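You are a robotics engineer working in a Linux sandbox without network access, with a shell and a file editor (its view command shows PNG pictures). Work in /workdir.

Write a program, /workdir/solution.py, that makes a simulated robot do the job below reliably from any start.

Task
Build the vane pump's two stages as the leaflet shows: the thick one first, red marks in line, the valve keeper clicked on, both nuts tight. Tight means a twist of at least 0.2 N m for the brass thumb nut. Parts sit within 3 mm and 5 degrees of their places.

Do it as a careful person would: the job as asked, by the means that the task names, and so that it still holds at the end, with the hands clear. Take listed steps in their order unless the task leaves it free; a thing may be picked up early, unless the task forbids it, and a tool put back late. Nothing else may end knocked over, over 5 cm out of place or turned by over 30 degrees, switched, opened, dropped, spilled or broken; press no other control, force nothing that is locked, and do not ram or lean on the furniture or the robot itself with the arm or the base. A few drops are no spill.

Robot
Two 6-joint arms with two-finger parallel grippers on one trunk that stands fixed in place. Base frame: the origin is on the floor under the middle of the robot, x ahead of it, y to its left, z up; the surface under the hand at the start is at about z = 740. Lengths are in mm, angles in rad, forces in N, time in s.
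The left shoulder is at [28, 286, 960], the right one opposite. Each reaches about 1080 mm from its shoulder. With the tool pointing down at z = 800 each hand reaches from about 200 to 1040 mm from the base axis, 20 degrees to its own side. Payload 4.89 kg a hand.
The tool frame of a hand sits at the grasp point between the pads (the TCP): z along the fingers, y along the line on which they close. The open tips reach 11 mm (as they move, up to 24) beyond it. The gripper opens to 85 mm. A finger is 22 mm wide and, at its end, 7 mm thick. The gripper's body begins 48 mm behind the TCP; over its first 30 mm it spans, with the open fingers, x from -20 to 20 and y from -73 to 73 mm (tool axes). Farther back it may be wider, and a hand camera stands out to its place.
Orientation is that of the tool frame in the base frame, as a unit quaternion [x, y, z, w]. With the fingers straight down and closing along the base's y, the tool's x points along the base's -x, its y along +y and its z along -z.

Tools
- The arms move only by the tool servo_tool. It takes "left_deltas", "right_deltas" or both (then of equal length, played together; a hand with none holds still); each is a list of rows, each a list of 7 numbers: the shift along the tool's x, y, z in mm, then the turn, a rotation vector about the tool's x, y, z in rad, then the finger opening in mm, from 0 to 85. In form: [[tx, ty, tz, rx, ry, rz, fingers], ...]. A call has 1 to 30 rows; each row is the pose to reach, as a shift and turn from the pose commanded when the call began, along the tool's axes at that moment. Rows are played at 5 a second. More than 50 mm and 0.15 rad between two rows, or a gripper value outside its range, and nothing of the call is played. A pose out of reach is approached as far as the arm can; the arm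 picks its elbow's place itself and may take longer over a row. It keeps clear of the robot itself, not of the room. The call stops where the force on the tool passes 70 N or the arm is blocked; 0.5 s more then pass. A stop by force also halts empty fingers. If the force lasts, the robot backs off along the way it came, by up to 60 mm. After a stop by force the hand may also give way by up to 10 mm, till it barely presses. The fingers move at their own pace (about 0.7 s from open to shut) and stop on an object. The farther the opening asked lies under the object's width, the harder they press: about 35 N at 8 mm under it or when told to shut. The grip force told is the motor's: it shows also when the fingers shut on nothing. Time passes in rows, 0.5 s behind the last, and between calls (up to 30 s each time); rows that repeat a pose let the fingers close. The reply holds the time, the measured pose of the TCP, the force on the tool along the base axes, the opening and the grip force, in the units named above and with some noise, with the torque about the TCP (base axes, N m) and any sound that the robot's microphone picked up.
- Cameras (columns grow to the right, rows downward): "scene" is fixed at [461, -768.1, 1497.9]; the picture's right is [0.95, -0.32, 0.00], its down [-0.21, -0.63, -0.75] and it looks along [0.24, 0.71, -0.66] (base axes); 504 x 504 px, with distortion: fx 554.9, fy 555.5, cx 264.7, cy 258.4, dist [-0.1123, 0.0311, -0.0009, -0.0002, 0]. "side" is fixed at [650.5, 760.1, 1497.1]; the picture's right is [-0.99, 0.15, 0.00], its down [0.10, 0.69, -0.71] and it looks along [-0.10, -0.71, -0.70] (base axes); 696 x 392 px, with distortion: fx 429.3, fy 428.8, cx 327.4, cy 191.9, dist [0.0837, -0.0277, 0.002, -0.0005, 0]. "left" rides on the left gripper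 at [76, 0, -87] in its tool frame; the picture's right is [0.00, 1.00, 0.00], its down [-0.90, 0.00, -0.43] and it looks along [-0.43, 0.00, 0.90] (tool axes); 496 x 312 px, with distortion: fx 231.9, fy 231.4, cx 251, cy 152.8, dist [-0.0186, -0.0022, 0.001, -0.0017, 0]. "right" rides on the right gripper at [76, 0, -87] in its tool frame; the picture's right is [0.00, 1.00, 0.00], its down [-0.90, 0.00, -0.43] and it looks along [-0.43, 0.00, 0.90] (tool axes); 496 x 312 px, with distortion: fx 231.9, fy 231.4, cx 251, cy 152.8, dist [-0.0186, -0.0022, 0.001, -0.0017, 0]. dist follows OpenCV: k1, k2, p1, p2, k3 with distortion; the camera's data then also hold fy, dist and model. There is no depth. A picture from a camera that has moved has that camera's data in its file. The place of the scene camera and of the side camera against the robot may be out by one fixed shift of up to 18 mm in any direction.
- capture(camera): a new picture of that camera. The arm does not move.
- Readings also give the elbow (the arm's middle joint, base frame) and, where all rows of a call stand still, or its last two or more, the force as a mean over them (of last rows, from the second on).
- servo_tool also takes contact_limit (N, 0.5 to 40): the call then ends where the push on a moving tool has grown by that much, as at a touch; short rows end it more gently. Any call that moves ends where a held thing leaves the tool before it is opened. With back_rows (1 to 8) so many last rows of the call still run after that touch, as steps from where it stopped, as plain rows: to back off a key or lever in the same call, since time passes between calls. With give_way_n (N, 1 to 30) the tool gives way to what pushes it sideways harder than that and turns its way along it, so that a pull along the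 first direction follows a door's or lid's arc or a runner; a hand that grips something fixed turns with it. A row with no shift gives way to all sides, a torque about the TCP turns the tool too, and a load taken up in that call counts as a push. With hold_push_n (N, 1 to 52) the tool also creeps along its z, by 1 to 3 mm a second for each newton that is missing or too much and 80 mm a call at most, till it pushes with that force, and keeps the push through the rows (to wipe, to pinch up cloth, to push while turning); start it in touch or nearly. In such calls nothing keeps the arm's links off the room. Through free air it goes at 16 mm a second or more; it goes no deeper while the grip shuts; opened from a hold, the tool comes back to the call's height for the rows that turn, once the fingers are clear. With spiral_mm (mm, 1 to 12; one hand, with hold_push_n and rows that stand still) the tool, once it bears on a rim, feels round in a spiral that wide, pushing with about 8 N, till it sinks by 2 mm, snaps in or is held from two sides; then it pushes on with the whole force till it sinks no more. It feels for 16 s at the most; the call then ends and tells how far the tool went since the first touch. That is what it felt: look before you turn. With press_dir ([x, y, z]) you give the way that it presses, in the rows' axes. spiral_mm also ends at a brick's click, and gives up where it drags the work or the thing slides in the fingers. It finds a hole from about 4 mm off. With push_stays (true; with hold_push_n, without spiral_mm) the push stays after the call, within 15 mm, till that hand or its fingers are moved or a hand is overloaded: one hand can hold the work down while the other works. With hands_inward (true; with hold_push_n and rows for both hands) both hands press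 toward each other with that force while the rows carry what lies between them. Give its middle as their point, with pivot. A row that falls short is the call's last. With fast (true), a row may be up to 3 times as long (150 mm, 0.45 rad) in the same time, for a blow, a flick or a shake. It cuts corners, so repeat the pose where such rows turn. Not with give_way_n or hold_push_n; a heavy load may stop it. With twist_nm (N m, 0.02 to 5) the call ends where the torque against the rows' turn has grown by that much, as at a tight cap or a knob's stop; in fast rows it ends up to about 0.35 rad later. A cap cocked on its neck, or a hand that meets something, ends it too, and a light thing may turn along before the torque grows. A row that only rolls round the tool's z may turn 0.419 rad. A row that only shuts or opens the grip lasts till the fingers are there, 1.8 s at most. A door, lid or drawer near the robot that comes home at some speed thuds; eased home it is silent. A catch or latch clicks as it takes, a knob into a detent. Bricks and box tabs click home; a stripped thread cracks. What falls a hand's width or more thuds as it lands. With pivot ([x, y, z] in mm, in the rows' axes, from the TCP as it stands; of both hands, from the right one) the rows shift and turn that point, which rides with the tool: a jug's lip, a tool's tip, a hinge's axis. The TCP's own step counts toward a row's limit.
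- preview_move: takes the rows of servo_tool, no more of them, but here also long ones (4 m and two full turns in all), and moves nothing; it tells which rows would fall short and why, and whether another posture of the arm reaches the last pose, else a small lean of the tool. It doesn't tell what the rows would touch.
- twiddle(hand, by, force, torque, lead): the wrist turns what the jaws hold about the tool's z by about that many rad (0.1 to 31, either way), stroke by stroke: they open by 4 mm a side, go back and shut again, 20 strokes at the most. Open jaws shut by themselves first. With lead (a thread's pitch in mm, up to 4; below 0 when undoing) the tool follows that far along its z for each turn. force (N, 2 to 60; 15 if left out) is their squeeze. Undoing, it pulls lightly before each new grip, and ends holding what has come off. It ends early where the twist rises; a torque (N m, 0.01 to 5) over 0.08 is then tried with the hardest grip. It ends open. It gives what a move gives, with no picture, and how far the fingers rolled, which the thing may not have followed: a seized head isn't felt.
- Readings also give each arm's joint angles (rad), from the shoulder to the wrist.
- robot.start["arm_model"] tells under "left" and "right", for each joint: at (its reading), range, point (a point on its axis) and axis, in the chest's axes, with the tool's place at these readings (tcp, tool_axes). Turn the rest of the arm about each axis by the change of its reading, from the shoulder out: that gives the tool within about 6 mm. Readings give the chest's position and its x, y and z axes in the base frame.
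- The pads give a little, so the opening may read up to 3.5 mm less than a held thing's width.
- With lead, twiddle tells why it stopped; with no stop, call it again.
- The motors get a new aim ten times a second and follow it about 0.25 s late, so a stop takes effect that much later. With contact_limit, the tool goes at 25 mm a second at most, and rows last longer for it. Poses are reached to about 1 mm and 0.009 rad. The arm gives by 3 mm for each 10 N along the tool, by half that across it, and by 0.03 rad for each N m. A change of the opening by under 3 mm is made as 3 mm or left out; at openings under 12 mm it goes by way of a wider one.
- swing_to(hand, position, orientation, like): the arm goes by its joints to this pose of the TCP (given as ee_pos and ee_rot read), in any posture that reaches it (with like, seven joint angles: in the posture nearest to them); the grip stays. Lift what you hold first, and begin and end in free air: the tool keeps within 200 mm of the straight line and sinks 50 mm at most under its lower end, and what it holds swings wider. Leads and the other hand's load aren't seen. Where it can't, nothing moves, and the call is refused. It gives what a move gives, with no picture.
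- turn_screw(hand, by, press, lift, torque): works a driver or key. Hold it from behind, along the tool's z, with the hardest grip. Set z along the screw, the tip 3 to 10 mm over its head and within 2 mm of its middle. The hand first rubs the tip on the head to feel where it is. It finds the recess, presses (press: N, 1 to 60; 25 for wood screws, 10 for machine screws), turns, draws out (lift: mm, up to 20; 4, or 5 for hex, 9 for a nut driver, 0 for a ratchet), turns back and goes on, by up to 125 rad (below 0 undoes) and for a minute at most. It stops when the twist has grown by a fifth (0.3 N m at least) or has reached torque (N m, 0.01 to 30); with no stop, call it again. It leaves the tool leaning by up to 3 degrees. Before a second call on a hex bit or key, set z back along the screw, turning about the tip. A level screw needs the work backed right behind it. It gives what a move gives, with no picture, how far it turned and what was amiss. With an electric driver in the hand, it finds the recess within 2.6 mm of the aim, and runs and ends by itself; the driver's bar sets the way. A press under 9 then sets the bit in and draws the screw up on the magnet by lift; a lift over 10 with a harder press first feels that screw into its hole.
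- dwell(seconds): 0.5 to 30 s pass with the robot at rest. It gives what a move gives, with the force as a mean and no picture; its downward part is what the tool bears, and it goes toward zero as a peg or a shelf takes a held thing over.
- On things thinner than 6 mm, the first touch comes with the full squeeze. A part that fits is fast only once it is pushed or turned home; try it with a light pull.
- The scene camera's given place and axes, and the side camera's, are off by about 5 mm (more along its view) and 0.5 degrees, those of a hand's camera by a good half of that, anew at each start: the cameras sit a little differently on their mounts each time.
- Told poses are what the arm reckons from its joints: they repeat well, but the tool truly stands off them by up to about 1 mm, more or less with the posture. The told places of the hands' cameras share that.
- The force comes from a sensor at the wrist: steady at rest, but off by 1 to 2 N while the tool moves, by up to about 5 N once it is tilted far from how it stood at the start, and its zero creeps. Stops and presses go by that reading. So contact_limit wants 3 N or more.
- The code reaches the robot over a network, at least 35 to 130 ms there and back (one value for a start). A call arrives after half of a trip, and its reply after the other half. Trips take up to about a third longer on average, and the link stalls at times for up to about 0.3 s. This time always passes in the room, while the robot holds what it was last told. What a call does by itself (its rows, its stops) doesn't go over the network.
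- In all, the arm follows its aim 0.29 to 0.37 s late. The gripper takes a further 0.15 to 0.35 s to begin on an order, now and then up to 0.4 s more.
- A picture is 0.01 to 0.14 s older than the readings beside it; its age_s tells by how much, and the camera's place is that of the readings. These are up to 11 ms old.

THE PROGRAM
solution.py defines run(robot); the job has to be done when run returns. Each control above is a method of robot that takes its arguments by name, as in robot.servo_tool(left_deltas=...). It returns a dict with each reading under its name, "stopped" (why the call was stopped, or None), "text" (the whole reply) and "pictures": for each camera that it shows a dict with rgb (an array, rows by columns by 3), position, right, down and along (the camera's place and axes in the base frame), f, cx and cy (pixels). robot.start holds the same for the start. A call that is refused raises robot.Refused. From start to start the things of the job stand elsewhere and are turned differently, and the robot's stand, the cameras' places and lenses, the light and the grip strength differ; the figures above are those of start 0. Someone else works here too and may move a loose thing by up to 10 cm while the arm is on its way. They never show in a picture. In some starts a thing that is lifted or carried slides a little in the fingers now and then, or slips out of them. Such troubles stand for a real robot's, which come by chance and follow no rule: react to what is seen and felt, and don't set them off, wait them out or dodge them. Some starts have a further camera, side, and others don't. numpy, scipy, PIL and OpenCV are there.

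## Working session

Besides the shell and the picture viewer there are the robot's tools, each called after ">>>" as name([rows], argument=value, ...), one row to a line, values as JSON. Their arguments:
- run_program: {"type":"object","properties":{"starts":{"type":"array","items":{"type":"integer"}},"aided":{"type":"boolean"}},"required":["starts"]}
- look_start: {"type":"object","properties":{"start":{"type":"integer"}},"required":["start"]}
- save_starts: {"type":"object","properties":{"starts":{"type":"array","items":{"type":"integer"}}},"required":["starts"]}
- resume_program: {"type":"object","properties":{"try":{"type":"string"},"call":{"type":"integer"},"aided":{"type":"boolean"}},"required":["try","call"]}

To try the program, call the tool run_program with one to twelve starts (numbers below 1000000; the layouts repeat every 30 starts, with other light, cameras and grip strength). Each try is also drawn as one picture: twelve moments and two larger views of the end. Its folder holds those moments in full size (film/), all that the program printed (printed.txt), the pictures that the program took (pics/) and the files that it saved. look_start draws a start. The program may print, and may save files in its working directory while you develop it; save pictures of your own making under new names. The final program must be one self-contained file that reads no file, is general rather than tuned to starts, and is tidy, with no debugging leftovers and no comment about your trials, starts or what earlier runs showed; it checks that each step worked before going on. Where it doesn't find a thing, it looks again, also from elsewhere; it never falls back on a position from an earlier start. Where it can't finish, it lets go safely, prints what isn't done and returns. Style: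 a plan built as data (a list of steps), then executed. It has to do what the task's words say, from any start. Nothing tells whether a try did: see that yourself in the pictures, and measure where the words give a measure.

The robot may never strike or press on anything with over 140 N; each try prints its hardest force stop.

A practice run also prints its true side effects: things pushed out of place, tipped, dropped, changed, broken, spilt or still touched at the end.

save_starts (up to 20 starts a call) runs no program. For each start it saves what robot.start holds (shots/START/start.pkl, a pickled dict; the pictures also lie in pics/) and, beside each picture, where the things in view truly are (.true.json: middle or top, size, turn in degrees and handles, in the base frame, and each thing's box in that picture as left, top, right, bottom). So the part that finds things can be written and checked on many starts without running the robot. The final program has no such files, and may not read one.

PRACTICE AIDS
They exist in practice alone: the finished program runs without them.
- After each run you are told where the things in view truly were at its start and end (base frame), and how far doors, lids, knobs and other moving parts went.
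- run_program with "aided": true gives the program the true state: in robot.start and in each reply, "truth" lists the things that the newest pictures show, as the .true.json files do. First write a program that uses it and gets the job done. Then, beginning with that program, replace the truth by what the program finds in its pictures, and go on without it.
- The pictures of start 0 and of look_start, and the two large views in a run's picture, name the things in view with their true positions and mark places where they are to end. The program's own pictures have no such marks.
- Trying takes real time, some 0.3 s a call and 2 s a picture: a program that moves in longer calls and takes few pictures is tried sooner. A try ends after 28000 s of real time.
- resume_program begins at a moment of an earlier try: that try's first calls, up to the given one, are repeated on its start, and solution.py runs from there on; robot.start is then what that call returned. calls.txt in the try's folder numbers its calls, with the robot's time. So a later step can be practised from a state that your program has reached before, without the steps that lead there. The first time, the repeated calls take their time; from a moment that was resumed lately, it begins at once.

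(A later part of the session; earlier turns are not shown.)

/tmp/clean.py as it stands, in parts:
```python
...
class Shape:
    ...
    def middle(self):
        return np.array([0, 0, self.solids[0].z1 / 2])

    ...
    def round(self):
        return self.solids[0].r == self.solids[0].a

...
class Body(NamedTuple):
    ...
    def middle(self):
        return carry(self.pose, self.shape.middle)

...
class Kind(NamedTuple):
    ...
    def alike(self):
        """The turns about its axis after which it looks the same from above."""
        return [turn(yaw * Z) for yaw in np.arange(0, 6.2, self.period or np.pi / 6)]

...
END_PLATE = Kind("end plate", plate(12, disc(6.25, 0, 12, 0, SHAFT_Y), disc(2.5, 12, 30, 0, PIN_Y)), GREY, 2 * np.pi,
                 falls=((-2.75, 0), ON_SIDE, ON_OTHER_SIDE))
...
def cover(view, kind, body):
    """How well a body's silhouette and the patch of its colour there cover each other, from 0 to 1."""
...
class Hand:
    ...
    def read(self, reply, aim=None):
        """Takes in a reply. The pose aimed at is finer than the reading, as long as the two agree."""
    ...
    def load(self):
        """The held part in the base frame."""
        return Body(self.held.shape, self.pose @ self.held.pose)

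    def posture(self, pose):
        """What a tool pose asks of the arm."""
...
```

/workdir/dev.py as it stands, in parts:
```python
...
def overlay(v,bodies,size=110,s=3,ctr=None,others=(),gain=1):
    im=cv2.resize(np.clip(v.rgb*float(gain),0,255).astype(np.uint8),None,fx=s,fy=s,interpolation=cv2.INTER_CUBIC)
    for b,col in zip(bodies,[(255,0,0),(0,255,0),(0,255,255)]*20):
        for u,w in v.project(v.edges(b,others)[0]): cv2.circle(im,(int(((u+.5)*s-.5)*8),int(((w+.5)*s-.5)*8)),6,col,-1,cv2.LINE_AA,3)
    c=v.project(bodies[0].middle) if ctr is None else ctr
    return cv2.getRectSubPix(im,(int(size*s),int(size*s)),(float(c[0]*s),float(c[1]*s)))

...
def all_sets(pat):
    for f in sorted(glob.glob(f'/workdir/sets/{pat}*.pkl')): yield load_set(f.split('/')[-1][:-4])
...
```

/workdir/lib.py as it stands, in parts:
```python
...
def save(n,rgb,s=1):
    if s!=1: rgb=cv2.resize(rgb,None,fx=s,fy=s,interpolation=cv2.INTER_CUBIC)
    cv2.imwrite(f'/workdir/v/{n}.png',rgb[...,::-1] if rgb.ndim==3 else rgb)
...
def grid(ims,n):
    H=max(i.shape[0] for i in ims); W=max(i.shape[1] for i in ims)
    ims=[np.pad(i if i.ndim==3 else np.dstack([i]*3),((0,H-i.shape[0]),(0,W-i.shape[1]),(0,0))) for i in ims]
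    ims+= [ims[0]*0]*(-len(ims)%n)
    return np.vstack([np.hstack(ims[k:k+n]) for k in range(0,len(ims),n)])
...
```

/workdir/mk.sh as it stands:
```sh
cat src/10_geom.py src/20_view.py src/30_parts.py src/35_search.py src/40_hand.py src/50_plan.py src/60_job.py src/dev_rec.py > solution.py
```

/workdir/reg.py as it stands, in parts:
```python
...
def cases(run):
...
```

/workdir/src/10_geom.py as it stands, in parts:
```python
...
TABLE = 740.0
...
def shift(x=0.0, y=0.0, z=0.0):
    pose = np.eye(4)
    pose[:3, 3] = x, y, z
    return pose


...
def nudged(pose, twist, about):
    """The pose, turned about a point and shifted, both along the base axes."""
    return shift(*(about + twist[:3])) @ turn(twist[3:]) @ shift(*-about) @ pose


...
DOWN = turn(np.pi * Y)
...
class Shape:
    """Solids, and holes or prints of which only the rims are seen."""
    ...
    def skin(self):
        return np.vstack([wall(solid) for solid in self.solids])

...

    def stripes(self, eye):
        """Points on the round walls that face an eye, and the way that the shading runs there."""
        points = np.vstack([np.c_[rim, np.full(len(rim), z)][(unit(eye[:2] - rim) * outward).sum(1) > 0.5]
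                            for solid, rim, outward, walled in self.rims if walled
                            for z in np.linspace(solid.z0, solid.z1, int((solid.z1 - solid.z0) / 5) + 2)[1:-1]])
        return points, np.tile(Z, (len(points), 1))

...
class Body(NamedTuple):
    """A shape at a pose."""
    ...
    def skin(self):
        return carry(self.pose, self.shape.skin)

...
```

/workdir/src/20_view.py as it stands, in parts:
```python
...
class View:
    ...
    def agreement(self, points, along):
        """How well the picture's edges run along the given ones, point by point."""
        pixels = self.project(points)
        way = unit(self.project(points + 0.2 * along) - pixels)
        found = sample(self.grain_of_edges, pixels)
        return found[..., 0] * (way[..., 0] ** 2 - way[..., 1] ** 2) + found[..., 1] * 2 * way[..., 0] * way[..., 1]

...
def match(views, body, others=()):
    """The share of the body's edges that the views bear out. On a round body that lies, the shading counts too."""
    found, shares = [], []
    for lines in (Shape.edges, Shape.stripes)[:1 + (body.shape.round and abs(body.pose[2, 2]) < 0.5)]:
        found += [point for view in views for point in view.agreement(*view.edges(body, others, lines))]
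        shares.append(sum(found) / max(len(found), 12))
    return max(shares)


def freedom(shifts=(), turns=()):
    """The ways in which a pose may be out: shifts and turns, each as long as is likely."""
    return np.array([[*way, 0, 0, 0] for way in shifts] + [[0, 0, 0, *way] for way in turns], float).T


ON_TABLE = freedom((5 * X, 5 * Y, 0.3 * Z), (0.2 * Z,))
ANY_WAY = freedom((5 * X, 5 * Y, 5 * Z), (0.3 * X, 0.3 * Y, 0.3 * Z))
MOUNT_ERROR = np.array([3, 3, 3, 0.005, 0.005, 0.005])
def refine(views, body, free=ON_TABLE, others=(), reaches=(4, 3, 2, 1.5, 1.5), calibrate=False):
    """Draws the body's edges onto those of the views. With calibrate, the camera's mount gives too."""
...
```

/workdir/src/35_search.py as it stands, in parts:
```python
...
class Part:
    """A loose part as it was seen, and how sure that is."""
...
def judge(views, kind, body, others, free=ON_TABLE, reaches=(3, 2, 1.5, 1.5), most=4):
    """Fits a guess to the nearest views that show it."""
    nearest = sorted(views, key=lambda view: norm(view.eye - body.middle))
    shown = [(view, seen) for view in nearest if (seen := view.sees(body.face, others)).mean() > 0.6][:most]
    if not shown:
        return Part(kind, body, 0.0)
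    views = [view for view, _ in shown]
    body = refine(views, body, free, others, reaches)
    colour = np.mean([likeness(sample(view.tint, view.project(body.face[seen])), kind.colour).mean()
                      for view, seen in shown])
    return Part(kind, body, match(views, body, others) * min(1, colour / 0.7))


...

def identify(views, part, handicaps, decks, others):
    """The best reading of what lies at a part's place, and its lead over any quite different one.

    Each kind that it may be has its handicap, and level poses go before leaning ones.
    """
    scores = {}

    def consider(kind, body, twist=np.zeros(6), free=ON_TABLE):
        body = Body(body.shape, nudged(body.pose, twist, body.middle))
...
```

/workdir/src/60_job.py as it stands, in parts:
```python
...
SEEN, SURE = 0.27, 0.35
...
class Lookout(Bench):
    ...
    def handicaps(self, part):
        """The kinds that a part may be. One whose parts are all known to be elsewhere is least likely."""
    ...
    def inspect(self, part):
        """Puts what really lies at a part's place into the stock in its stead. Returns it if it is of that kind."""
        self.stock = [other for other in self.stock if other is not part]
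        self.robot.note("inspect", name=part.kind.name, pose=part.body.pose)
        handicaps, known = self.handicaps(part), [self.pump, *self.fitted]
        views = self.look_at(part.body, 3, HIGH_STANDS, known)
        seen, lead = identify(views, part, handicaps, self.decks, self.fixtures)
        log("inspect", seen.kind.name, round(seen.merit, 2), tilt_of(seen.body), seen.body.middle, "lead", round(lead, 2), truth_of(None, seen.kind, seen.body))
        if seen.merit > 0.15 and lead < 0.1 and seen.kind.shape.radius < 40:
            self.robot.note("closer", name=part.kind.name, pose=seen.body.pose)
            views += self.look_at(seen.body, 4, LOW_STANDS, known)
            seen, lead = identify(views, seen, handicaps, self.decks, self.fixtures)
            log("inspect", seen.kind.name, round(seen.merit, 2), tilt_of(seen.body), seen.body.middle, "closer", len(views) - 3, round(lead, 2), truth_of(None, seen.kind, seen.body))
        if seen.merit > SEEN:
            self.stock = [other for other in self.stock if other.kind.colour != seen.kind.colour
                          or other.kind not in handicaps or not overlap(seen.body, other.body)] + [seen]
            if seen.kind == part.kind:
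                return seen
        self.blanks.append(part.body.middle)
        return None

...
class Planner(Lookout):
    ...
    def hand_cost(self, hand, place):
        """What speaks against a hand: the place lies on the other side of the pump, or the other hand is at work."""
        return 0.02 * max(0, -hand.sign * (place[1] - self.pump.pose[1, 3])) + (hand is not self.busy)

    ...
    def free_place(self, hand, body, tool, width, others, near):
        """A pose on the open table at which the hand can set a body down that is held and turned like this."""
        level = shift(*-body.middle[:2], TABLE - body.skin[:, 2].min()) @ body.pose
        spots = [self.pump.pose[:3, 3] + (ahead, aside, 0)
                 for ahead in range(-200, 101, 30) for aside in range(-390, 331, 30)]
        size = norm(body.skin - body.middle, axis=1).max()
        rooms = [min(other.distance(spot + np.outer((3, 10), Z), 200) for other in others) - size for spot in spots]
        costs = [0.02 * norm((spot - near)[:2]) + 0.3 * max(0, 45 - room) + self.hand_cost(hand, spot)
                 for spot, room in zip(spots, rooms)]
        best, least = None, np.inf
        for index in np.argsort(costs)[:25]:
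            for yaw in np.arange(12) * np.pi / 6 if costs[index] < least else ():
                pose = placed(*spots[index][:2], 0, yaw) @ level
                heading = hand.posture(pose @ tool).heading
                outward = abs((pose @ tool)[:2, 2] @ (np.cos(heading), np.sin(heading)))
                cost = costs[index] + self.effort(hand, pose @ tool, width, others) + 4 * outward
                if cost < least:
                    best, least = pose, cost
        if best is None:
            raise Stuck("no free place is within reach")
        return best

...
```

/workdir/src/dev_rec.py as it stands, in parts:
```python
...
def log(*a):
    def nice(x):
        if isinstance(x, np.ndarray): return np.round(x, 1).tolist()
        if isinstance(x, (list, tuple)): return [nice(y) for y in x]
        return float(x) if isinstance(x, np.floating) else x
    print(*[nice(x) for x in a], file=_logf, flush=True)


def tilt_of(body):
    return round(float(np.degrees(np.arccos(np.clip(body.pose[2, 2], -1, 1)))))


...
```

```bash
cd /workdir; cat reg.py; cat t65.py; cat mkd.sh; cat src/dev_drill.py; cat audit.sh sm.sh; ls sets runs | head -80
```

```text
# reg.py PATTERN OUT : identify on the recorded inspections that are out of the ordinary
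import sys, glob, pickle, numpy as np, solution as S
from dev import *
from multiprocessing import Pool
def cases(run):
    D=load_set(run); job=D['job']
    for c in D['cases']:
        if c['label']!='inspect': continue
        guess=S.Body(c['kind'].shape,c['pose']); word=c['name'].split()[-1]
        T=[t for t in c['truth'] if word in t['name'] and np.linalg.norm(np.array(t['centre'])-guess.middle)<30]
        if T and T[0]['tilt']<3 and S.tilt_of(guess)<3: continue
        job.fitted=[] if run<'022' else [S.Body(s.kind.shape,job.pump.pose@S.shift(*s.seat)) for s in S.PLAN[:[s.kind for s in S.PLAN].index(c['kind'])]]
        for v in c['views']: v.overlook([job.pump,*job.fitted])
        yield job,c,S.Part(c['kind'],guess,0.3)
def verdict(c,seen):
    word=seen.kind.name.split()[-1]; mid=S.carry(seen.body.pose,[0,0,seen.kind.shape.height/2])
    T=sorted([t for t in c['truth'] if word in t['name']],key=lambda t:np.linalg.norm(np.array(t['centre'])-mid))
    if not T or np.linalg.norm(np.array(T[0]['centre'])-mid)>25: return 'ghost',None
    t=T[0]; d=np.linalg.norm(np.array(t['centre'])-mid); e=abs(t['tilt']-S.tilt_of(seen.body))
    if seen.kind.reversible: e=min(e,abs(180-t['tilt']-S.tilt_of(seen.body)))
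    return ('true' if d<(5 if t['tilt']<3 or seen.kind.shape.radius<40 else 12) and e<14 and seen.kind.name.split()[0] in t['name'] else 'wrong'),t['tilt']
def work(run):
    out=[]
    for job,c,part in cases(run):
        V=c['views'][:3]; h=job.handicaps(part)
        seen,lead=S.identify(V,part,h,job.decks,job.fixtures)
        if seen.merit>0.15 and lead<0.1 and seen.kind.shape.radius<40 and len(c['views'])>3:
            V=c['views']; seen,lead=S.identify(V,seen,h,job.decks,job.fixtures)
        out.append(dict(run=run,n=c['n'],name=seen.kind.name,pose=seen.body.pose,merit=seen.merit,lead=lead,views=len(V),tilt=S.tilt_of(seen.body),verdict=verdict(c,seen)))
    return out
if __name__=='__main__':
    runs=[f.split('/')[-1][:-4] for p in sys.argv[1].split(',') for f in sorted(glob.glob(f'sets/{p}*.pkl'))]
    with Pool(2) as p: R=sum(p.map(work,runs,1),[])
    pickle.dump(R,open(sys.argv[2],'wb'))
    for v in ('true','wrong','ghost'):
        m=np.array([r['merit'] for r in R if r['verdict'][0]==v]); print(v,len(m),np.histogram(m,[-1,.2,.27,.3,.35,.4,.45,.5,1])[0])
import sys, glob, numpy as np, solution as S
from dev import *
k=S.END_PLATE; PIN=S.Shape(k.shape.solids[1:])
for D in all_sets('0'):
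    job=D['job']
    for c in D['cases']:
        if c['label']=='inspect' and c['name']=='end plate':
            part=S.Part(k,S.Body(k.shape,c['pose']),0.3); V=c['views'][:3]
            seen,lead=S.identify(V,part,{k:0},job.decks,job.fixtures)
            if seen.merit<0.27: continue
            b=seen.body; tw=S.Body(k.shape,S.nudged(b.pose,np.r_[0,0,0,np.pi*b.pose[:3,1]],b.middle))
            up,dn=(b,tw) if b.pose[2,2]>0 else (tw,b)
            T=[t['tilt'] for t in c['truth'] if 'end plate' in t['name']]
            print(c['run'],c['n'],'true',T[:1],'seen',S.tilt_of(b),'m %.2f'%seen.merit,'up %.2f dn %.2f pin %.2f'%(S.match(V,up),S.match(V,dn),S.match(V,S.Body(PIN,up.pose))),flush=True)
# mkd.sh MODE SEED 'CHANCE dict'
sh mk.sh; cat src/dev_drill.py >> solution.py; printf '\n\nMODE, SEED, CHANCE = "%s", %s, %s\n' "$1" "$2" "$3" >> solution.py


# ---- development drill: the hand drops parts on purpose, to practise finding them again
_rng = None


class _Done(Exception):
    pass


def _drop(b, hand, step, seat):
    goal = raised(seat, STUD_TOP + 12 - step.seat[2]) @ inv(hand.held.pose)
    b.park(next(other for other in b.hands if other is not hand))
    b.busy = hand
    poses = [hand.pose]
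    for corner in b.route(hand, goal):
        poses += hand.line(poses[-1], corner, 40)
    poses = poses[1:]
    k = int(_rng.integers(0, max(1, len(poses) - 1)))
    tilt = _rng.choice([0, _rng.uniform(0.2, 0.5)]) * _rng.choice([-1, 1]) * (step.kind.shape.radius < 40)
    first = max(0, k - 3)
    poses = [pose @ turn(tilt * Y) for pose in poses]
    hand.move(*poses[:first + 1], rest=0)
    last = poses[first + 1:k + 3] or poses[-1:]
    rows = [[*s[:3, 3].tolist(), *turn_of(s).tolist(), min(85, hand.asked + 16 * (first + 1 + i >= k))] for i, s in enumerate(inv(hand.pose) @ p for p in last)]
    rows += rows[-1:]
    hand.held = None
    hand.read(b.robot.servo_tool(**{f"{hand.side}_deltas": rows}))
    hand.grip(hand.asked)
    hand.move(hand.pose @ turn(-tilt * Y))
    log("DROP row", k, "of", len(poses), "tilt", round(float(tilt), 2))
    raise Slipped


class _Driller(Builder):
    drops = 0
    done = ()

    @property
    def fixtures(self):
        return super().fixtures + list(self.done)

    def insert(self, hand, step, seat):
        if self.drops:
            self.drops -= 1
            _drop(self, hand, step, seat)
        if MODE == "A":
            self.set_aside(hand, step.kind)
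            self.done += (self.stock.pop().body,)
            raise _Done
        return super().insert(hand, step, seat)

    def fit(self, step):
        self.drops = int(_rng.random() < CHANCE.get(step.kind.name, 0))
        if MODE == "B":
            return super().fit(step)
        try:
            if self.drops:
                super().fit(step)
        except _Done:
            log("DRILL OK", step.kind.name)
        except Stuck as trouble:
            log("DRILL FAILED", step.kind.name, trouble, truth_all(step.kind))
            self.withdraw()


Builder = _Driller
_run2 = run


def run(robot):
    global _rng
    _rng = np.random.default_rng([SEED, int(robot.start["pictures"]["left"]["rgb"].sum())])
    _run2(robot)
# audit.sh RUN : per drop, the number of calls and picks it took
for d in runs/$1_start*; do awk -v d=$d '/^=====/{ if(h!="" && dr) printf "%s %-16s calls %4d holds %2d seeks %d inspects %d nohold %d stops %d\n", d, name, $NF-c0, ho, se, ins, nh, st; name=$2" "$3; c0=$NF; h=$0; dr=0; ho=0; se=0; ins=0; nh=0; st=0} /^SLIPPED/{dr++} /^hold/{ho++} /^seek/{se++} /^inspect/{ins++} /^NO HOLD/{nh++} /^descent stopped/{st++} END{ if(dr) printf "%s %-16s last       holds %2d seeks %d inspects %d nohold %d stops %d\n", d, name, ho, se, ins, nh, st}' $d/log.txt; done
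# summary of a run's logs: only what is out of the ordinary
for d in runs/$1_start*; do echo "#### $d: $(tail -1 $d/printed.txt | cut -c1-110)"; awk '/^=====/{h=$0; p=0; next} /SLIPPED|DROP|seek|NO HOLD|IN THE WAY|descent stopped|\[.to.,/ { if(!p) print h; p=1 } p && !/^(descent \[|gauge|grip|lower|spiral|twiddle|press|mark|  !)/' $d/log.txt | cut -c1-${2:-190} | head -${3:-40}; done
runs:
002_start1
004_start0
005_start0
006_start0
007_start0
008_start0
009_start0
010_start0
011_start0
012_start0
013_start0
014_start0
015_start1
015_start2
016_start10
016_start11
016_start13
016_start14
016_start16
016_start19
016_start26
016_start6
017_start0
017_start1
017_start2
018_start11
018_start12
018_start3
018_start4
018_start5
018_start7
018_start8
018_start9
019_start12
019_start19
019_start4
019_start5
019_start7
020_start15
020_start17
020_start18
020_start20
020_start21
020_start22
021_start15
021_start17
021_start18
021_start20
021_start21
021_start22
022_start15
022_start23
022_start24
022_start25
022_start27
022_start28
023_start1
023_start15
023_start2
023_start25
023_start29
023_start3
024_start30
024_start31
024_start32
024_start33
024_start34
024_start35
024_start36
024_start37
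024_start38
024_start39
025_start37
026_start37
027_start37
028_start40
028_start41
028_start42
028_start43
```

```bash
cd /workdir; cp -r src old/src_051; python - <<'EOF'
import re
def sub(path, old, new):
    s=open(path).read(); assert s.count(old)==1,(path,old,s.count(old)); open(path,'w').write(s.replace(old,new))

sub('src/10_geom.py','''    def stripes(self, eye):
''','''    def flanks(self, eye):
        """Those of the edges that run along the axis."""
        points, along = self.edges(eye)
        return points[along[:, 2] == 1], along[along[:, 2] == 1]

    def stripes(self, eye):
''')
sub('src/20_view.py','''    """The share of the body's edges that the views bear out. On a round body that lies, the shading counts too."""
    found, shares = [], []
    for lines in (Shape.edges, Shape.stripes)[:1 + (body.shape.round and abs(body.pose[2, 2]) < 0.5)]:
        found += [point for view in views for point in view.agreement(*view.edges(body, others, lines))]
        shares.append(sum(found) / max(len(found), 12))
    return max(shares)
''','''    """The share of the body's edges that the views bear out.

    On a round body that lies, the shading counts too, and its flanks have to show unless it is seen end on.
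    """
    def found(lines):
        return [point for view in views for point in view.agreement(*view.edges(body, others, lines))]

    def share(points, unseen=0.0):
        return np.mean(points + [unseen] * (12 - len(points)))

    edges = found(Shape.edges)
    if not body.shape.round or abs(body.pose[2, 2]) > 0.5:
        return share(edges)
    return min(max(share(edges), share(edges + found(Shape.stripes))), 0.12 + 2 * share(found(Shape.flanks), 0.3))
''')
sub('src/35_search.py','''    body = refine(views, body, free, others, reaches)
    colour =''','''    body = refine(views, body, free, others, reaches)
    if body.sunk:
        return Part(kind, body, 0.0)
    colour =''')
sub('src/10_geom.py','''    @property
    def deck(self):
''','''    @property
    def sunk(self):
        """Whether it would reach into the table."""
        return self.skin[:, 2].min() < TABLE - 5

    @property
    def deck(self):
''')
sub('src/35_search.py','''def identify(views''','''def by_its_pin(views, part, others):
    """An end plate with its pin up if that is seen there, or else down: its faces look much alike."""
    shape, pose = part.body
    twin = Body(shape, nudged(pose, np.r_[0, 0, 0, np.pi * pose[:3, 1]], part.body.middle))
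    down, up = sorted((part.body, twin), key=lambda body: body.pose[2, 2])
    shown = match(views, Body(Shape(shape.solids[1:]), up.pose), others) > 0.08
    return Part(part.kind, up if shown or down.sunk else down, part.merit)


def identify(views''')
sub('src/60_job.py','''        if seen.merit > SEEN:
            self.stock = [other for other in self.stock if other.kind.colour''','''        if seen.kind == END_PLATE and abs(seen.body.pose[2, 2]) > 0.5:
            seen = by_its_pin(views, seen, self.fixtures)
            log("pin", tilt_of(seen.body))
        if seen.merit > SEEN:
            self.stock = [other for other in self.stock if other.kind.colour''')
sub('src/60_job.py','''        costs = [0.02 * norm((spot - near)[:2]) + 0.3 * max(0, 45 - room) + self.hand_cost(hand, spot)
                 for spot, room in zip(spots, rooms)]
''','''        fitter = min(self.hands, key=lambda other: norm(other.root - self.pump.pose[:3, 3]))
        costs = [0.02 * norm((spot - near)[:2]) + 0.3 * max(0, 45 - room) + self.hand_cost(hand, spot)
                 + 0.3 * max(0, fitter.posture(shift(*spot + 35 * Z) @ DOWN).stretch - 770)
                 for spot, room in zip(spots, rooms)]
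''')
sub('src/60_job.py','''        """A pose on the open table at which the hand can set a body down that is held and turned like this."""
''','''        """A pose on the open table at which the hand can set a body down that is held and turned like this.

        If possible, it is within reach of the hand that is nearer to the pump too.
        """
''')
EOF
sh mk.sh; ls sets | tr '\n' ' '; cat dev.py; cat upto.py
```

```text
020_start15.pkl 020_start17.pkl 020_start18.pkl 020_start20.pkl 020_start21.pkl 020_start22.pkl 021_start15.pkl 021_start17.pkl 021_start18.pkl 021_start20.pkl 021_start21.pkl 021_start22.pkl 023_start1.pkl 023_start15.pkl 023_start2.pkl 023_start25.pkl 023_start29.pkl 023_start3.pkl 051_start100.pkl 051_start101.pkl 051_start102.pkl 051_start103.pkl 051_start104.pkl 051_start105.pkl 051_start106.pkl 051_start107.pkl import pickle, cv2, numpy as np, glob
from lib import grid, save
def load(run):
    run=(glob.glob(f'/workdir/runs/{run}')+glob.glob(f'/workdir/runs/{run}*'))[0]; out=[]
    with open(run+'/rec.pkl','rb') as f:
        while True:
            try: n,kw,r=pickle.load(f)
            except (EOFError,pickle.UnpicklingError): break
            for p in r.get('pictures',{}).values(): p['rgb']=cv2.imdecode(p['rgb'],1)
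            out.append((n,kw,r))
    return out
class Fake:
    def __init__(s,start): s.start=start
def overlay(v,bodies,size=110,s=3,ctr=None,others=(),gain=1):
    im=cv2.resize(np.clip(v.rgb*float(gain),0,255).astype(np.uint8),None,fx=s,fy=s,interpolation=cv2.INTER_CUBIC)
    for b,col in zip(bodies,[(255,0,0),(0,255,0),(0,255,255)]*20):
        for u,w in v.project(v.edges(b,others)[0]): cv2.circle(im,(int(((u+.5)*s-.5)*8),int(((w+.5)*s-.5)*8)),6,col,-1,cv2.LINE_AA,3)
    c=v.project(bodies[0].middle) if ctr is None else ctr
    return cv2.getRectSubPix(im,(int(size*s),int(size*s)),(float(c[0]*s),float(c[1]*s)))

def dataset(run):
    """hands, calibration views, survey views"""
    import solution as S
    R=load(run); st=R[0][2]
    H={s:S.Hand(Fake(st),s) for s in('left','right')}
    first=[S.View(H[s],st['pictures'][s]) for s in H]
    V={'calib':[],'survey':[]}; T={}; lab=None
    for n,kw,r in R[1:]:
        if n=='note': lab=kw['label']
        elif n=='capture': V.setdefault(lab,[]).append(S.View(H[kw['camera']],r['pictures'][kw['camera']]))
        elif n=='servo_tool':
            for h in H.values(): h.read(r)
        for t in r.get('truth',[]): T[(t['name'],tuple(t['centre']))]=t
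    return H,first,V,list(T.values())

def surveys():
    C=pickle.load(open('/workdir/calib.pkl','rb'))
    for run in sorted({k[0] for k in C}):
        H,first,V,T=dataset(run)
        for s,h in H.items(): h.mount,h.frame,pump=C[run,s]
        yield run,H,first,V,T,pump

def noted(run):
    """(note, view) pairs with the hands calibrated as in the run"""
    import solution as S
    R=load(run); H={s:S.Hand(Fake(R[0][2]),s) for s in('left','right')}
    out=[]; note=None; cal={'left':[],'right':[]}; job=S.Builder(Fake(R[0][2])); job.hands=list(H.values()); job.find_pump()
    for n,kw,r in R[1:]:
        if n=='note': note=kw
        elif n=='capture':
            h=H[kw['camera']]; v=S.View(h,r['pictures'][h.side]); v.truth=r.get('truth',[]); cal[h.side].append(v)
            if len(cal[h.side])==5:
                it=iter(cal[h.side]); job.look_from=lambda *a: next(it); job.calibrate(h,h.side=='right')
            if note: out.append((note,v)); note=None
        else:
            for h in H.values(): h.read(r)
    return job,out

def views_of(run):
    """job (calibrated as in the run) and every view, with its call number and truth"""
    import solution as S
    R=load(run); H={s:S.Hand(Fake(R[0][2]),s) for s in('left','right')}
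    out=[]; note=None; cal={'left':[],'right':[]}; job=S.Builder(Fake(R[0][2])); job.hands=list(H.values()); job.find_pump(); k=0
    for n,kw,r in R[1:]:
        if n=='note': note=kw; continue
        k+=1
        if n=='capture':
            h=H[kw['camera']]; v=S.View(h,r['pictures'][h.side]); v.truth=r.get('truth',[]); v.n=k; v.note=note; note=None; cal[h.side].append(v); out.append(v)
            if len(cal[h.side])==5:
                it=iter(cal[h.side]); job.look_from=lambda *a: next(it); job.calibrate(h,h.side=='right')
        else:
            for h in H.values(): h.read(r)
    return job,out

class _H: pass
def load_set(run):
    import solution as S
    D=pickle.load(open(f'/workdir/sets/{run}.pkl','rb')); H={}
    for s,(m,f) in D['hands'].items(): H[s]=_H(); H[s].mount,H[s].frame,H[s].side=m,f,s
    def un(p):
        v=S.View.__new__(S.View); v.__dict__.update(p); v.hand=H[p['side']]; v.rgb=cv2.imdecode(p['rgb'],1); return v
    for c in D['cases']: c['views']=[un(p) for p in c['views']]; c['kind']=[k for k in S.KINDS if k.name==c['name']][0]
    D['first']=[un(p) for p in D['first']]
    job=S.Builder.__new__(S.Builder); job.pump=S.Body(S.PUMP.shape,D['pump']); job.leaflet=S.Body(S.LEAFLET,D['leaflet'])
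    job.holders=[S.Body(S.VANE_BLOCK.shape,p) for p in D['block']]; job.fitted=[]; job.stock=[]; job.blanks=[]; job.misses=[]
    D['job']=job
    return D
def all_sets(pat):
    for f in sorted(glob.glob(f'/workdir/sets/{pat}*.pkl')): yield load_set(f.split('/')[-1][:-4])
def true_near(c,p,r=12):
    T=[t for t in c['truth'] if np.linalg.norm(np.array(t['centre'])-p)<r]
    return min(T,key=lambda t:np.linalg.norm(np.array(t['centre'])-p)) if T else None
"""upto(run, call): replays a run with the run's own program; gives module and builder at that call (cached)"""
import sys, numpy as np, os, importlib.util, glob, pickle
from dev import load
class Stop(BaseException): pass
def upto(run, call, src=None):
    d=glob.glob(f'/workdir/runs/{run}')[0]
    R=[x for x in load(run) if x[0]!='note']
    os.makedirs('/tmp/rp',exist_ok=True); cwd=os.getcwd(); os.chdir('/tmp/rp')
    spec=importlib.util.spec_from_file_location('S',src or d+'/solution.py'); S=importlib.util.module_from_spec(spec); sys.modules['S']=S; spec.loader.exec_module(S)
    class Robot:
        start=R[0][2]; n=0
        class Refused(Exception): pass
        def note(s,*a,**k): pass
        def __getattr__(s,name):
            def c(**kw):
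                Robot.n+=1
                if Robot.n>call: raise Stop
                n,k0,r=R[Robot.n]; assert n==name,(Robot.n,n,name)
                return r
            return c
    if hasattr(S,"SEED"): S._rng=np.random.default_rng([S.SEED,int(Robot.start["pictures"]["left"]["rgb"].sum())])
    b=S.Builder(Robot())
    try:
        b.get_ready()
        for step in S.PLAN: b.fit(step)
    except Stop: pass
    os.chdir(cwd)
    return S,b
def dump(S,b,path):
    bodies=lambda B:[(x.pose) for x in B]
    pickle.dump(dict(start={k:v for k,v in b.robot.start.items() if k!='pictures'},pump=b.pump.pose,leaflet=b.leaflet.pose,holders=[(h.shape==S.BAFFLE_REST,h.pose) for h in b.holders],fitted=bodies(b.fitted),stock=[(p.kind.name,p.body.pose,p.merit) for p in b.stock]),open(path,'wb'))
def restore(S,path):
    D=pickle.load(open(path,'rb'))
    class R:
        start=D['start']
    b=S.Builder(R()); K={k.name:k for k in S.KINDS}
    b.pump=S.Body(S.PUMP.shape,D['pump']); b.leaflet=S.Body(S.LEAFLET,D['leaflet'])
    b.holders=[S.Body(S.BAFFLE_REST if r else S.VANE_BLOCK.shape,p) for r,p in D['holders']]
    b.fitted=[S.Body(s.kind.shape,p) for s,p in zip(S.PLAN,D['fitted'])]
    b.stock=[S.Part(K[n],S.Body(K[n].shape,p),m) for n,p,m in D['stock']]
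    return b
if __name__=='__main__':
    S,b=upto(sys.argv[1],int(sys.argv[2])); dump(S,b,sys.argv[3])
    print(b.pump.pose[:3,3],b.leaflet.pose.round(2),[(p.kind.name,p.body.middle.round()) for p in b.stock])
```

```bash
cd /workdir; ls -la reg0*.pkl; (time python reg.py 021,023,051 reg1.pkl) > o1.txt 2>&1; cat o1.txt
```

```text
-rw-r--r-- 1 agent agent  87289 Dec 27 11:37 reg0.pkl
-rw-r--r-- 1 agent agent 101084 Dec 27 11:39 reg0b.pkl
Still running in the background as job /tmp/bash_jobs.1000/538b970c08a2 (pid 12964).
```

```bash
cd /workdir; cat o1.txt; python - <<'EOF'
import pickle, numpy as np
N=pickle.load(open('reg1.pkl','rb'))
for f in ('reg0.pkl','reg0b.pkl'):
    O=pickle.load(open(f,'rb')); print(f,len(O),sorted({r['run'][:3] for r in O}))
O={(r['run'],r['n']):r for f in ('reg0.pkl','reg0b.pkl') for r in pickle.load(open(f,'rb'))}
for r in N:
    o=O.get((r['run'],r['n']))
    if o and (o['verdict'][0]!=r['verdict'][0] or (o['merit']>0.27)!=(r['merit']>0.27)):
        print(r['run'],r['n'],'old',o['name'],o['verdict'],round(o['merit'],2),o['tilt'],'| new',r['name'],r['verdict'],round(r['merit'],2),r['tilt'])
EOF
```

```text
true 123 [ 0  0  0  4 12 14 13 80]
wrong 10 [4 0 0 1 0 2 1 2]
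ghost 184 [82  2  0  3  7  6  3 81]

real	17m54.078s
user	31m44.841s
sys	0m2.465s
reg0.pkl 317 ['021', '023', '051']
reg0b.pkl 262 ['021', '023', '051']
023_start2 225 old thin rotor ('ghost', None) 0.32 94 | new thick rotor ('ghost', None) 0.08 90
023_start2 232 old thick rotor ('ghost', None) 0.46 72 | new thick rotor ('ghost', None) 0.11 0
023_start2 238 old thick rotor ('ghost', None) 0.29 87 | new thick rotor ('ghost', None) 0.14 87
023_start2 294 old thick rotor ('ghost', None) 0.37 71 | new thick rotor ('ghost', None) 0.11 90
023_start2 306 old thick rotor ('ghost', None) 0.44 72 | new thin rotor ('ghost', None) 0.15 90
023_start2 318 old thick rotor ('ghost', None) 0.43 72 | new thick rotor ('ghost', None) 0.11 0
023_start2 354 old thick rotor ('ghost', None) 0.43 72 | new thick rotor ('ghost', None) 0.11 90
023_start29 404 old thin rotor ('ghost', None) 0.36 90 | new thin rotor ('ghost', None) 0.12 90
051_start102 169 old thin rotor ('ghost', None) 0.41 90 | new thick rotor ('ghost', None) 0.17 90
051_start102 181 old thick rotor ('ghost', None) 0.45 88 | new thick rotor ('ghost', None) 0.06 0
051_start102 223 old thick rotor ('ghost', None) 0.36 90 | new thick rotor ('ghost', None) 0.16 90
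051_start102 235 old thin rotor ('ghost', None) 0.4 90 | new thick rotor ('ghost', None) 0.13 90
051_start102 246 old thin rotor ('ghost', None) 0.55 90 | new thick rotor ('ghost', None) 0.1 90
051_start102 288 old thick rotor ('ghost', None) 0.32 90 | new thick rotor ('ghost', None) 0.12 90
051_start102 330 old thin rotor ('ghost', None) 0.52 90 | new thick rotor ('ghost', None) 0.08 90
051_start102 351 old thick rotor ('ghost', None) 0.27 87 | new thick rotor ('ghost', None) 0.14 90
051_start102 364 old thick rotor ('ghost', None) 0.32 90 | new thick rotor ('ghost', None) 0.15 90
051_start104 773 old thin rotor ('ghost', None) 0.74 88 | new thin rotor ('ghost', None) 0.15 90
051_start104 785 old thin rotor ('ghost', None) 0.47 90 | new thin rotor ('ghost', None) 0.15 90
051_start106 559 old exhaust valve ('true', 0) 0.59 0 | new exhaust valve ('wrong', 0) 0.48 151
051_start106 784 old spacer sleeve ('ghost', None) 0.43 72 | new spacer sleeve ('ghost', None) 0.11 90
051_start106 796 old spacer sleeve ('ghost', None) 0.41 72 | new spacer sleeve ('ghost', None) 0.22 106
051_start107 182 old thin rotor ('ghost', None) 0.56 90 | new thick rotor ('ghost', None) 0.08 0
051_start107 192 old thick rotor ('ghost', None) 0.47 90 | new thick rotor ('ghost', None) 0.11 0
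051_start107 204 old thin rotor ('ghost', None) 0.47 90 | new thick rotor ('ghost', None) 0.11 90
051_start107 214 old thin rotor ('ghost', None) 0.43 90 | new thick rotor ('ghost', None) 0.09 90
051_start107 225 old thin rotor ('ghost', None) 0.47 90 | new thick rotor ('ghost', None) 0.08 90
051_start107 236 old thin rotor ('ghost', None) 0.48 90 | new thick rotor ('ghost', None) 0.08 0
051_start107 288 old thin rotor ('ghost', None) 0.42 90 | new thick rotor ('ghost', None) 0.11 90
051_start107 298 old thick rotor ('ghost', None) 0.37 90 | new thick rotor ('ghost', None) 0.1 90
051_start107 310 old thin rotor ('ghost', None) 0.35 87 | new thick rotor ('ghost', None) 0.11 90
051_start107 1239 old thin rotor ('ghost', None) 0.41 90 | new thin rotor ('ghost', None) 0.1 90
```

```bash
cd /workdir; python - <<'EOF'
import pickle, numpy as np
N=pickle.load(open('reg1.pkl','rb'))
A={(r['run'],r['n']):r for r in pickle.load(open('reg0.pkl','rb'))}
B={(r['run'],r['n']):r for r in pickle.load(open('reg0b.pkl','rb'))}
for r in N:
    if r['verdict'][0]=='wrong':
        k=(r['run'],r['n'])
        f=lambda o: o and (o['name'],o['verdict'],round(o['merit'],2),o['tilt'],round(o['lead'],2),o['views'])
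        print(k,f(r),'|',f(A.get(k)),'|',f(B.get(k)))
EOF
grep -n -B3 -A12 "exhaust valve" runs/051_start106/log.txt | cut -c1-200 | head -60
```

```text
('023_start29', 439) ('short vane', ('wrong', 90), np.float64(0.0), 90, np.float64(0.0), 3) | ('short vane', ('wrong', 90), np.float64(0.0), 90, np.float64(0.0), 3) | None
('051_start100', 431) ('short vane', ('wrong', 28), np.float64(0.56), 29, np.float64(0.24), 3) | ('short vane', ('wrong', 28), np.float64(0.56), 29, np.float64(0.24), 3) | ('short vane', ('wrong', 28), np.float64(0.56), 29, np.float64(0.24), 3)
('051_start102', 1172) ('oil baffle', ('wrong', 12), np.float64(0.07), 15, np.float64(0.56), 3) | ('oil baffle', ('wrong', 12), np.float64(0.07), 15, np.float64(0.56), 3) | None
('051_start103', 169) ('long vane', ('wrong', 0), np.float64(0.0), 90, np.float64(0.06), 3) | ('long vane', ('wrong', 0), np.float64(0.0), 90, np.float64(0.06), 3) | None
('051_start105', 259) ('middle plate', ('wrong', 0), np.float64(0.15), 0, np.float64(0.07), 3) | ('middle plate', ('wrong', 0), np.float64(0.15), 0, np.float64(0.07), 3) | None
('051_start105', 564) ('end plate', ('wrong', 145), np.float64(0.54), 34, np.float64(0.31), 3) | ('end plate', ('wrong', 145), np.float64(0.54), 34, np.float64(0.31), 3) | ('end plate', ('wrong', 145), np.float64(0.54), 34, np.float64(0.31), 3)
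('051_start106', 559) ('exhaust valve', ('wrong', 0), np.float64(0.48), 151, np.float64(0.18), 3) | ('exhaust valve', ('true', 0), np.float64(0.59), 0, np.float64(0.41), 7) | ('exhaust valve', ('true', 0), np.float64(0.59), 0, np.float64(0.41), 7)
('051_start107', 553) ('short vane', ('wrong', 90), np.float64(0.43), 90, np.float64(0.2), 3) | ('short vane', ('wrong', 90), np.float64(0.43), 90, np.float64(0.2), 3) | ('short vane', ('wrong', 90), np.float64(0.43), 90, np.float64(0.2), 3)
('051_start107', 573) ('short vane', ('wrong', 90), np.float64(0.43), 89, np.float64(0.18), 3) | ('short vane', ('wrong', 90), np.float64(0.43), 89, np.float64(0.18), 3) | ('short vane', ('wrong', 90), np.float64(0.43), 89, np.float64(0.18), 3)
('051_start107', 1372) ('exhaust valve', ('wrong', 111), np.float64(0.31), 180, np.float64(0.45), 3) | ('exhaust valve', ('wrong', 111), np.float64(0.31), 180, np.float64(0.45), 3) | ('exhaust valve', ('wrong', 111), np.float64(0.31), 180, np.float64(0.45), 3)
156-lower True [0.4, -1.3, 35.1] [0.1, -1.0, 0.9] []
157-spiral [1.0, -1.8, -0.9] [-0.3, -0.2, 2.9] : it sank and bears again, or is held from
158-placed 2 [1.1, 0.2, 0.3] 0.66 TRUE [-0.0, -0.6, 0.0] yaw 0 tilt 0
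159:===== exhaust valve call 535
160:inspect exhaust valve 0.62 0 [768.9, 99.0, 745.7] lead 0.24 TRUE [-1.9, -0.0, -0.7] yaw -144 tilt 0
161-hold left 3.7 seat width 12 tool [-0.0, 0.0, 28.9] [0.0, 0.0, -1.0]
162-hover 0.57 [-0.5, -0.5, 0.0]
163-descent [0.0, 0.0, 0.0] [0.7, -0.2, -0.2]
164-grip 12.3 dz 0.0 34.2 [0.6, -0.1, -0.3]
165-gauge [-0.4, -0.0, 0.7] [0.0, 0.1, 0.0] 0.47 TRUE [-0.2, 0.5, 1.1] yaw 7 tilt 1
166-  ! 552 None ['heard: thud']
167-DROP row 2 of 17 tilt -0.0
168-SLIPPED [759.3, 96.0, 919.8]
169:inspect exhaust valve 0.47 157 [788.1, 71.6, 738.2] lead 0.08 TRUE [-3.1, 0.4, 6.8] yaw 151 tilt 0
170:inspect exhaust valve 0.59 0 [786.2, 71.9, 746.1] closer 4 0.41 TRUE [-1.2, 0.1, -1.1] yaw -125 tilt 0
171:inspect exhaust valve 0.63 0 [786.2, 71.8, 745.9] lead 0.21 TRUE [-1.2, 0.2, -0.9] yaw -125 tilt 0
172-hold left 2.1 seat width 12 tool [-0.0, 0.0, 28.9] [0.0, 0.0, -1.0]
173-hover 0.63 [-0.3, -0.5, 0.0]
174-descent [0.0, 0.0, 0.0] [0.4, -1.1, 0.3]
175-grip 11.5 dz 0.0 28.7 [0.4, -1.0, 0.3]
176-gauge [0.2, -0.0, 0.1] [-0.0, -0.0, 0.0] 0.3 TRUE [-1.4, 0.3, 0.7] yaw -68 tilt 1
177-gauge [0.2, 0.0, -0.1] [0.0, -0.0, 0.0] 0.3 TRUE [-0.8, -0.2, 0.1] yaw -69 tilt 1
178-lower True [0.2, -1.0, 0.3] [0.1, -1.0, 1.1] []
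179-placed 2 [0.3, -0.1, 0.3] 0.53 TRUE [-1.0, -0.6, -0.5] yaw -69 tilt 0
180-===== valve keeper call 597
181-inspect valve keeper 0.7 0 [776.1, -43.8, 746.0] lead 0.15 TRUE [-1.1, -0.2, -0.7] yaw 157 tilt 0
182-hold right 1.3 seat width 14 tool [-0.0, 0.0, 27.9] [0.0, 0.0, -1.0]
183-hover 0.68 [-0.1, -0.2, 0.0]
```

```bash
cd /workdir; cat > t66.py <<'EOF'
import sys, numpy as np, solution as S, reg
from dev import *
run,n=sys.argv[1],int(sys.argv[2])
for job,c,part in reg.cases(run):
    if c['n']!=n: continue
    V=c['views'][:3]; h=job.handicaps(part)
    J=S.judge; L=[]
    def judge(*a,**k):
        r=J(*a,**k); L.append((r,a[2],a[4] is S.ANY_WAY)); return r
    S.judge=judge
    seen,lead=S.identify(V,part,h,job.decks,job.fixtures)
    print(seen.merit,lead,[ (t['centre'],t['tilt']) for t in c['truth'] if part.kind.name in t['name']])
    rows=[]
    for r,b,f in L:
        cov=np.mean([S.cover(v,r.kind,r.body) for v in V])
        rows.append((r.merit+1.5*cov-0.06*f,r.merit,cov,S.tilt_of(r.body),r.body.middle.round(1),round(r.body.skin[:,2].min(),1),f,b.middle.round(1)))
    for x in sorted(rows,key=lambda x:-x[0])[:14]: print(np.round(x[:3],2),*x[3:])
    print('upright');
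    for x in sorted([x for x in rows if x[3]<20],key=lambda x:-x[0])[:6]: print(np.round(x[:3],2),*x[3:])
    save(grid([overlay(v,[seen.body],50,6) for v in V],3),'v/a.png') if 0 else None
    import cv2; cv2.imwrite('v/a.png',np.hstack([overlay(v,[seen.body],50,6) for v in V])[...,::-1])
EOF
python t66.py 051_start106 559
```

```text
0.48110640791595066 0.18179073555220815 [([785.0, 72.0, 745.0], 0)]
[1.63 0.48 0.81] 151 [784.   72.2 745.4] 737.7 True [783.3  71.8 751.3]
[1.45 0.27 0.82] 119 [787.1  72.4 744.2] 736.3 True [785.1  71.4 747.8]
[1.38 0.27 0.75] 180 [783.3  71.8 745.3] 739.8 False [781.7  71.9 745.5]
[1.34 0.26 0.76] 103 [786.2  72.8 745.1] 736.6 True [784.1  75.8 747.8]
[1.22 0.   0.85] 161 [787.8  71.6 737.8] 730.7 True [783.3  71.8 745.3]
[1.22 0.   0.85] 161 [787.8  71.6 737.8] 730.7 True [783.3  71.8 745.3]
[1.22 0.   0.85] 126 [787.4  72.9 742.6] 734.6 True [787.1  72.4 750.2]
[1.21 0.   0.85] 124 [787.9  71.1 742.4] 734.3 True [788.8  73.9 747.6]
[1.19 0.   0.84] 124 [787.8  72.6 741.8] 733.8 True [787.1  72.4 744.2]
[1.17 0.15 0.69] 111 [785.1  71.4 747.8] 740.0 False [784.1  70.8 747.8]
[1.17 0.   0.82] 169 [787.4  71.3 736.2] 729.6 True [783.3  71.8 739.3]
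[1.15 0.19 0.64] 111 [788.8  73.9 747.6] 739.9 False [789.1  75.8 747.8]
[1.15 0.   0.81] 124 [788.3  72.3 739.9] 731.8 True [787.1  72.4 738.2]
[1.14 0.   0.8 ] 128 [785.8  70.7 740.9] 732.8 True [783.   71.8 747.7]
upright
[0.46 0.   0.3 ] 0 [782.9  79.3 745.5] 740.0 False [783.3  79.8 745.5]
[0. 0. 0.] 0 [769.6  97.7 745.7] 740.2 False [768.9  99.  745.7]
[0. 0. 0.] 0 [781.4 103.  745.5] 740.0 False [782.1 102.6 745.5]
```

```bash
cd /workdir; python - <<'EOF'
def sub(path, old, new):
    s=open(path).read(); assert s.count(old)==1,(path,old,s.count(old)); open(path,'w').write(s.replace(old,new))
sub('src/60_job.py','''        if seen.merit > 0.15 and lead < 0.1 and seen.kind.shape.radius < 40:
''','''        unsure = lead < 0.1 or norm((seen.body.middle - part.body.middle)[:2]) > 15
        if unsure and seen.merit > 0.15 and seen.kind.shape.radius < 40:
''')
EOF
sh mk.sh; cat > t67.py <<'EOF'
import sys, glob, numpy as np, solution as S
from dev import *
k=S.END_PLATE
for D in all_sets('0'):
    job=D['job']
    for c in D['cases']:
        if c['label']=='inspect' and c['name']=='end plate':
            part=S.Part(k,S.Body(k.shape,c['pose']),0.3); V=c['views'][:3]
            seen,lead=S.identify(V,part,{k:0},job.decks,job.fixtures)
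            if seen.merit<0.27: continue
            T=[t['tilt'] for t in c['truth'] if 'end plate' in t['name']]
            p=S.by_its_pin(V,seen,job.fixtures) if abs(seen.body.pose[2,2])>0.5 else seen
            print(c['run'],c['n'],'true',T[:1],'seen',S.tilt_of(seen.body),'->',S.tilt_of(p.body),flush=True)
EOF
python t67.py
```

```text
023_start1 527 true [0] seen 0 -> 0
023_start2 823 true [0] seen 0 -> 0
023_start25 771 true [0] seen 0 -> 0
023_start25 821 true [0] seen 0 -> 0
023_start29 552 true [0] seen 0 -> 0
023_start3 499 true [0] seen 0 -> 0
023_start3 563 true [8] seen 8 -> 8
023_start3 584 true [0] seen 0 -> 0
051_start100 705 true [0] seen 0 -> 0
051_start101 621 true [0] seen 0 -> 0
051_start101 690 true [0] seen 0 -> 0
051_start102 853 true [0] seen 0 -> 0
051_start102 911 true [6] seen 6 -> 6
051_start102 928 true [0] seen 0 -> 0
051_start102 934 true [0] seen 0 -> 0
051_start104 1034 true [0] seen 0 -> 0
051_start104 1103 true [0] seen 0 -> 0
051_start105 495 true [0] seen 0 -> 0
051_start105 564 true [145] seen 34 -> 146
051_start106 450 true [0] seen 0 -> 0
051_start106 509 true [0] seen 0 -> 0
051_start107 1325 true [0] seen 0 -> 0
```

```bash
cd /workdir; tail -2 runs/051_start100/solution.py; sh mkd.sh B 7 '{"thick stator":0.15,"thick rotor":0.3,"long vane":0.3,"middle plate":0.3,"thin stator":0.15,"thin rotor":0.3,"short vane":0.3,"end plate":0.8,"exhaust valve":0.4,"valve keeper":0.4,"spacer sleeve":0.25,"oil baffle":0.4,"thumb nut":0.3,"inlet strainer":0.4}'; python -c "import solution"
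```

```text
MODE, SEED, CHANCE = "B", 7, {"thick stator":.6,"thin stator":.6,"middle plate":.7,"end plate":.7,"oil baffle":.8,"thick rotor":.5,"thin rotor":.5,"long vane":.3,"short vane":.3,"exhaust valve":.5,"valve keeper":.5,"spacer sleeve":.3,"thumb nut":.4,"inlet strainer":.5}
```

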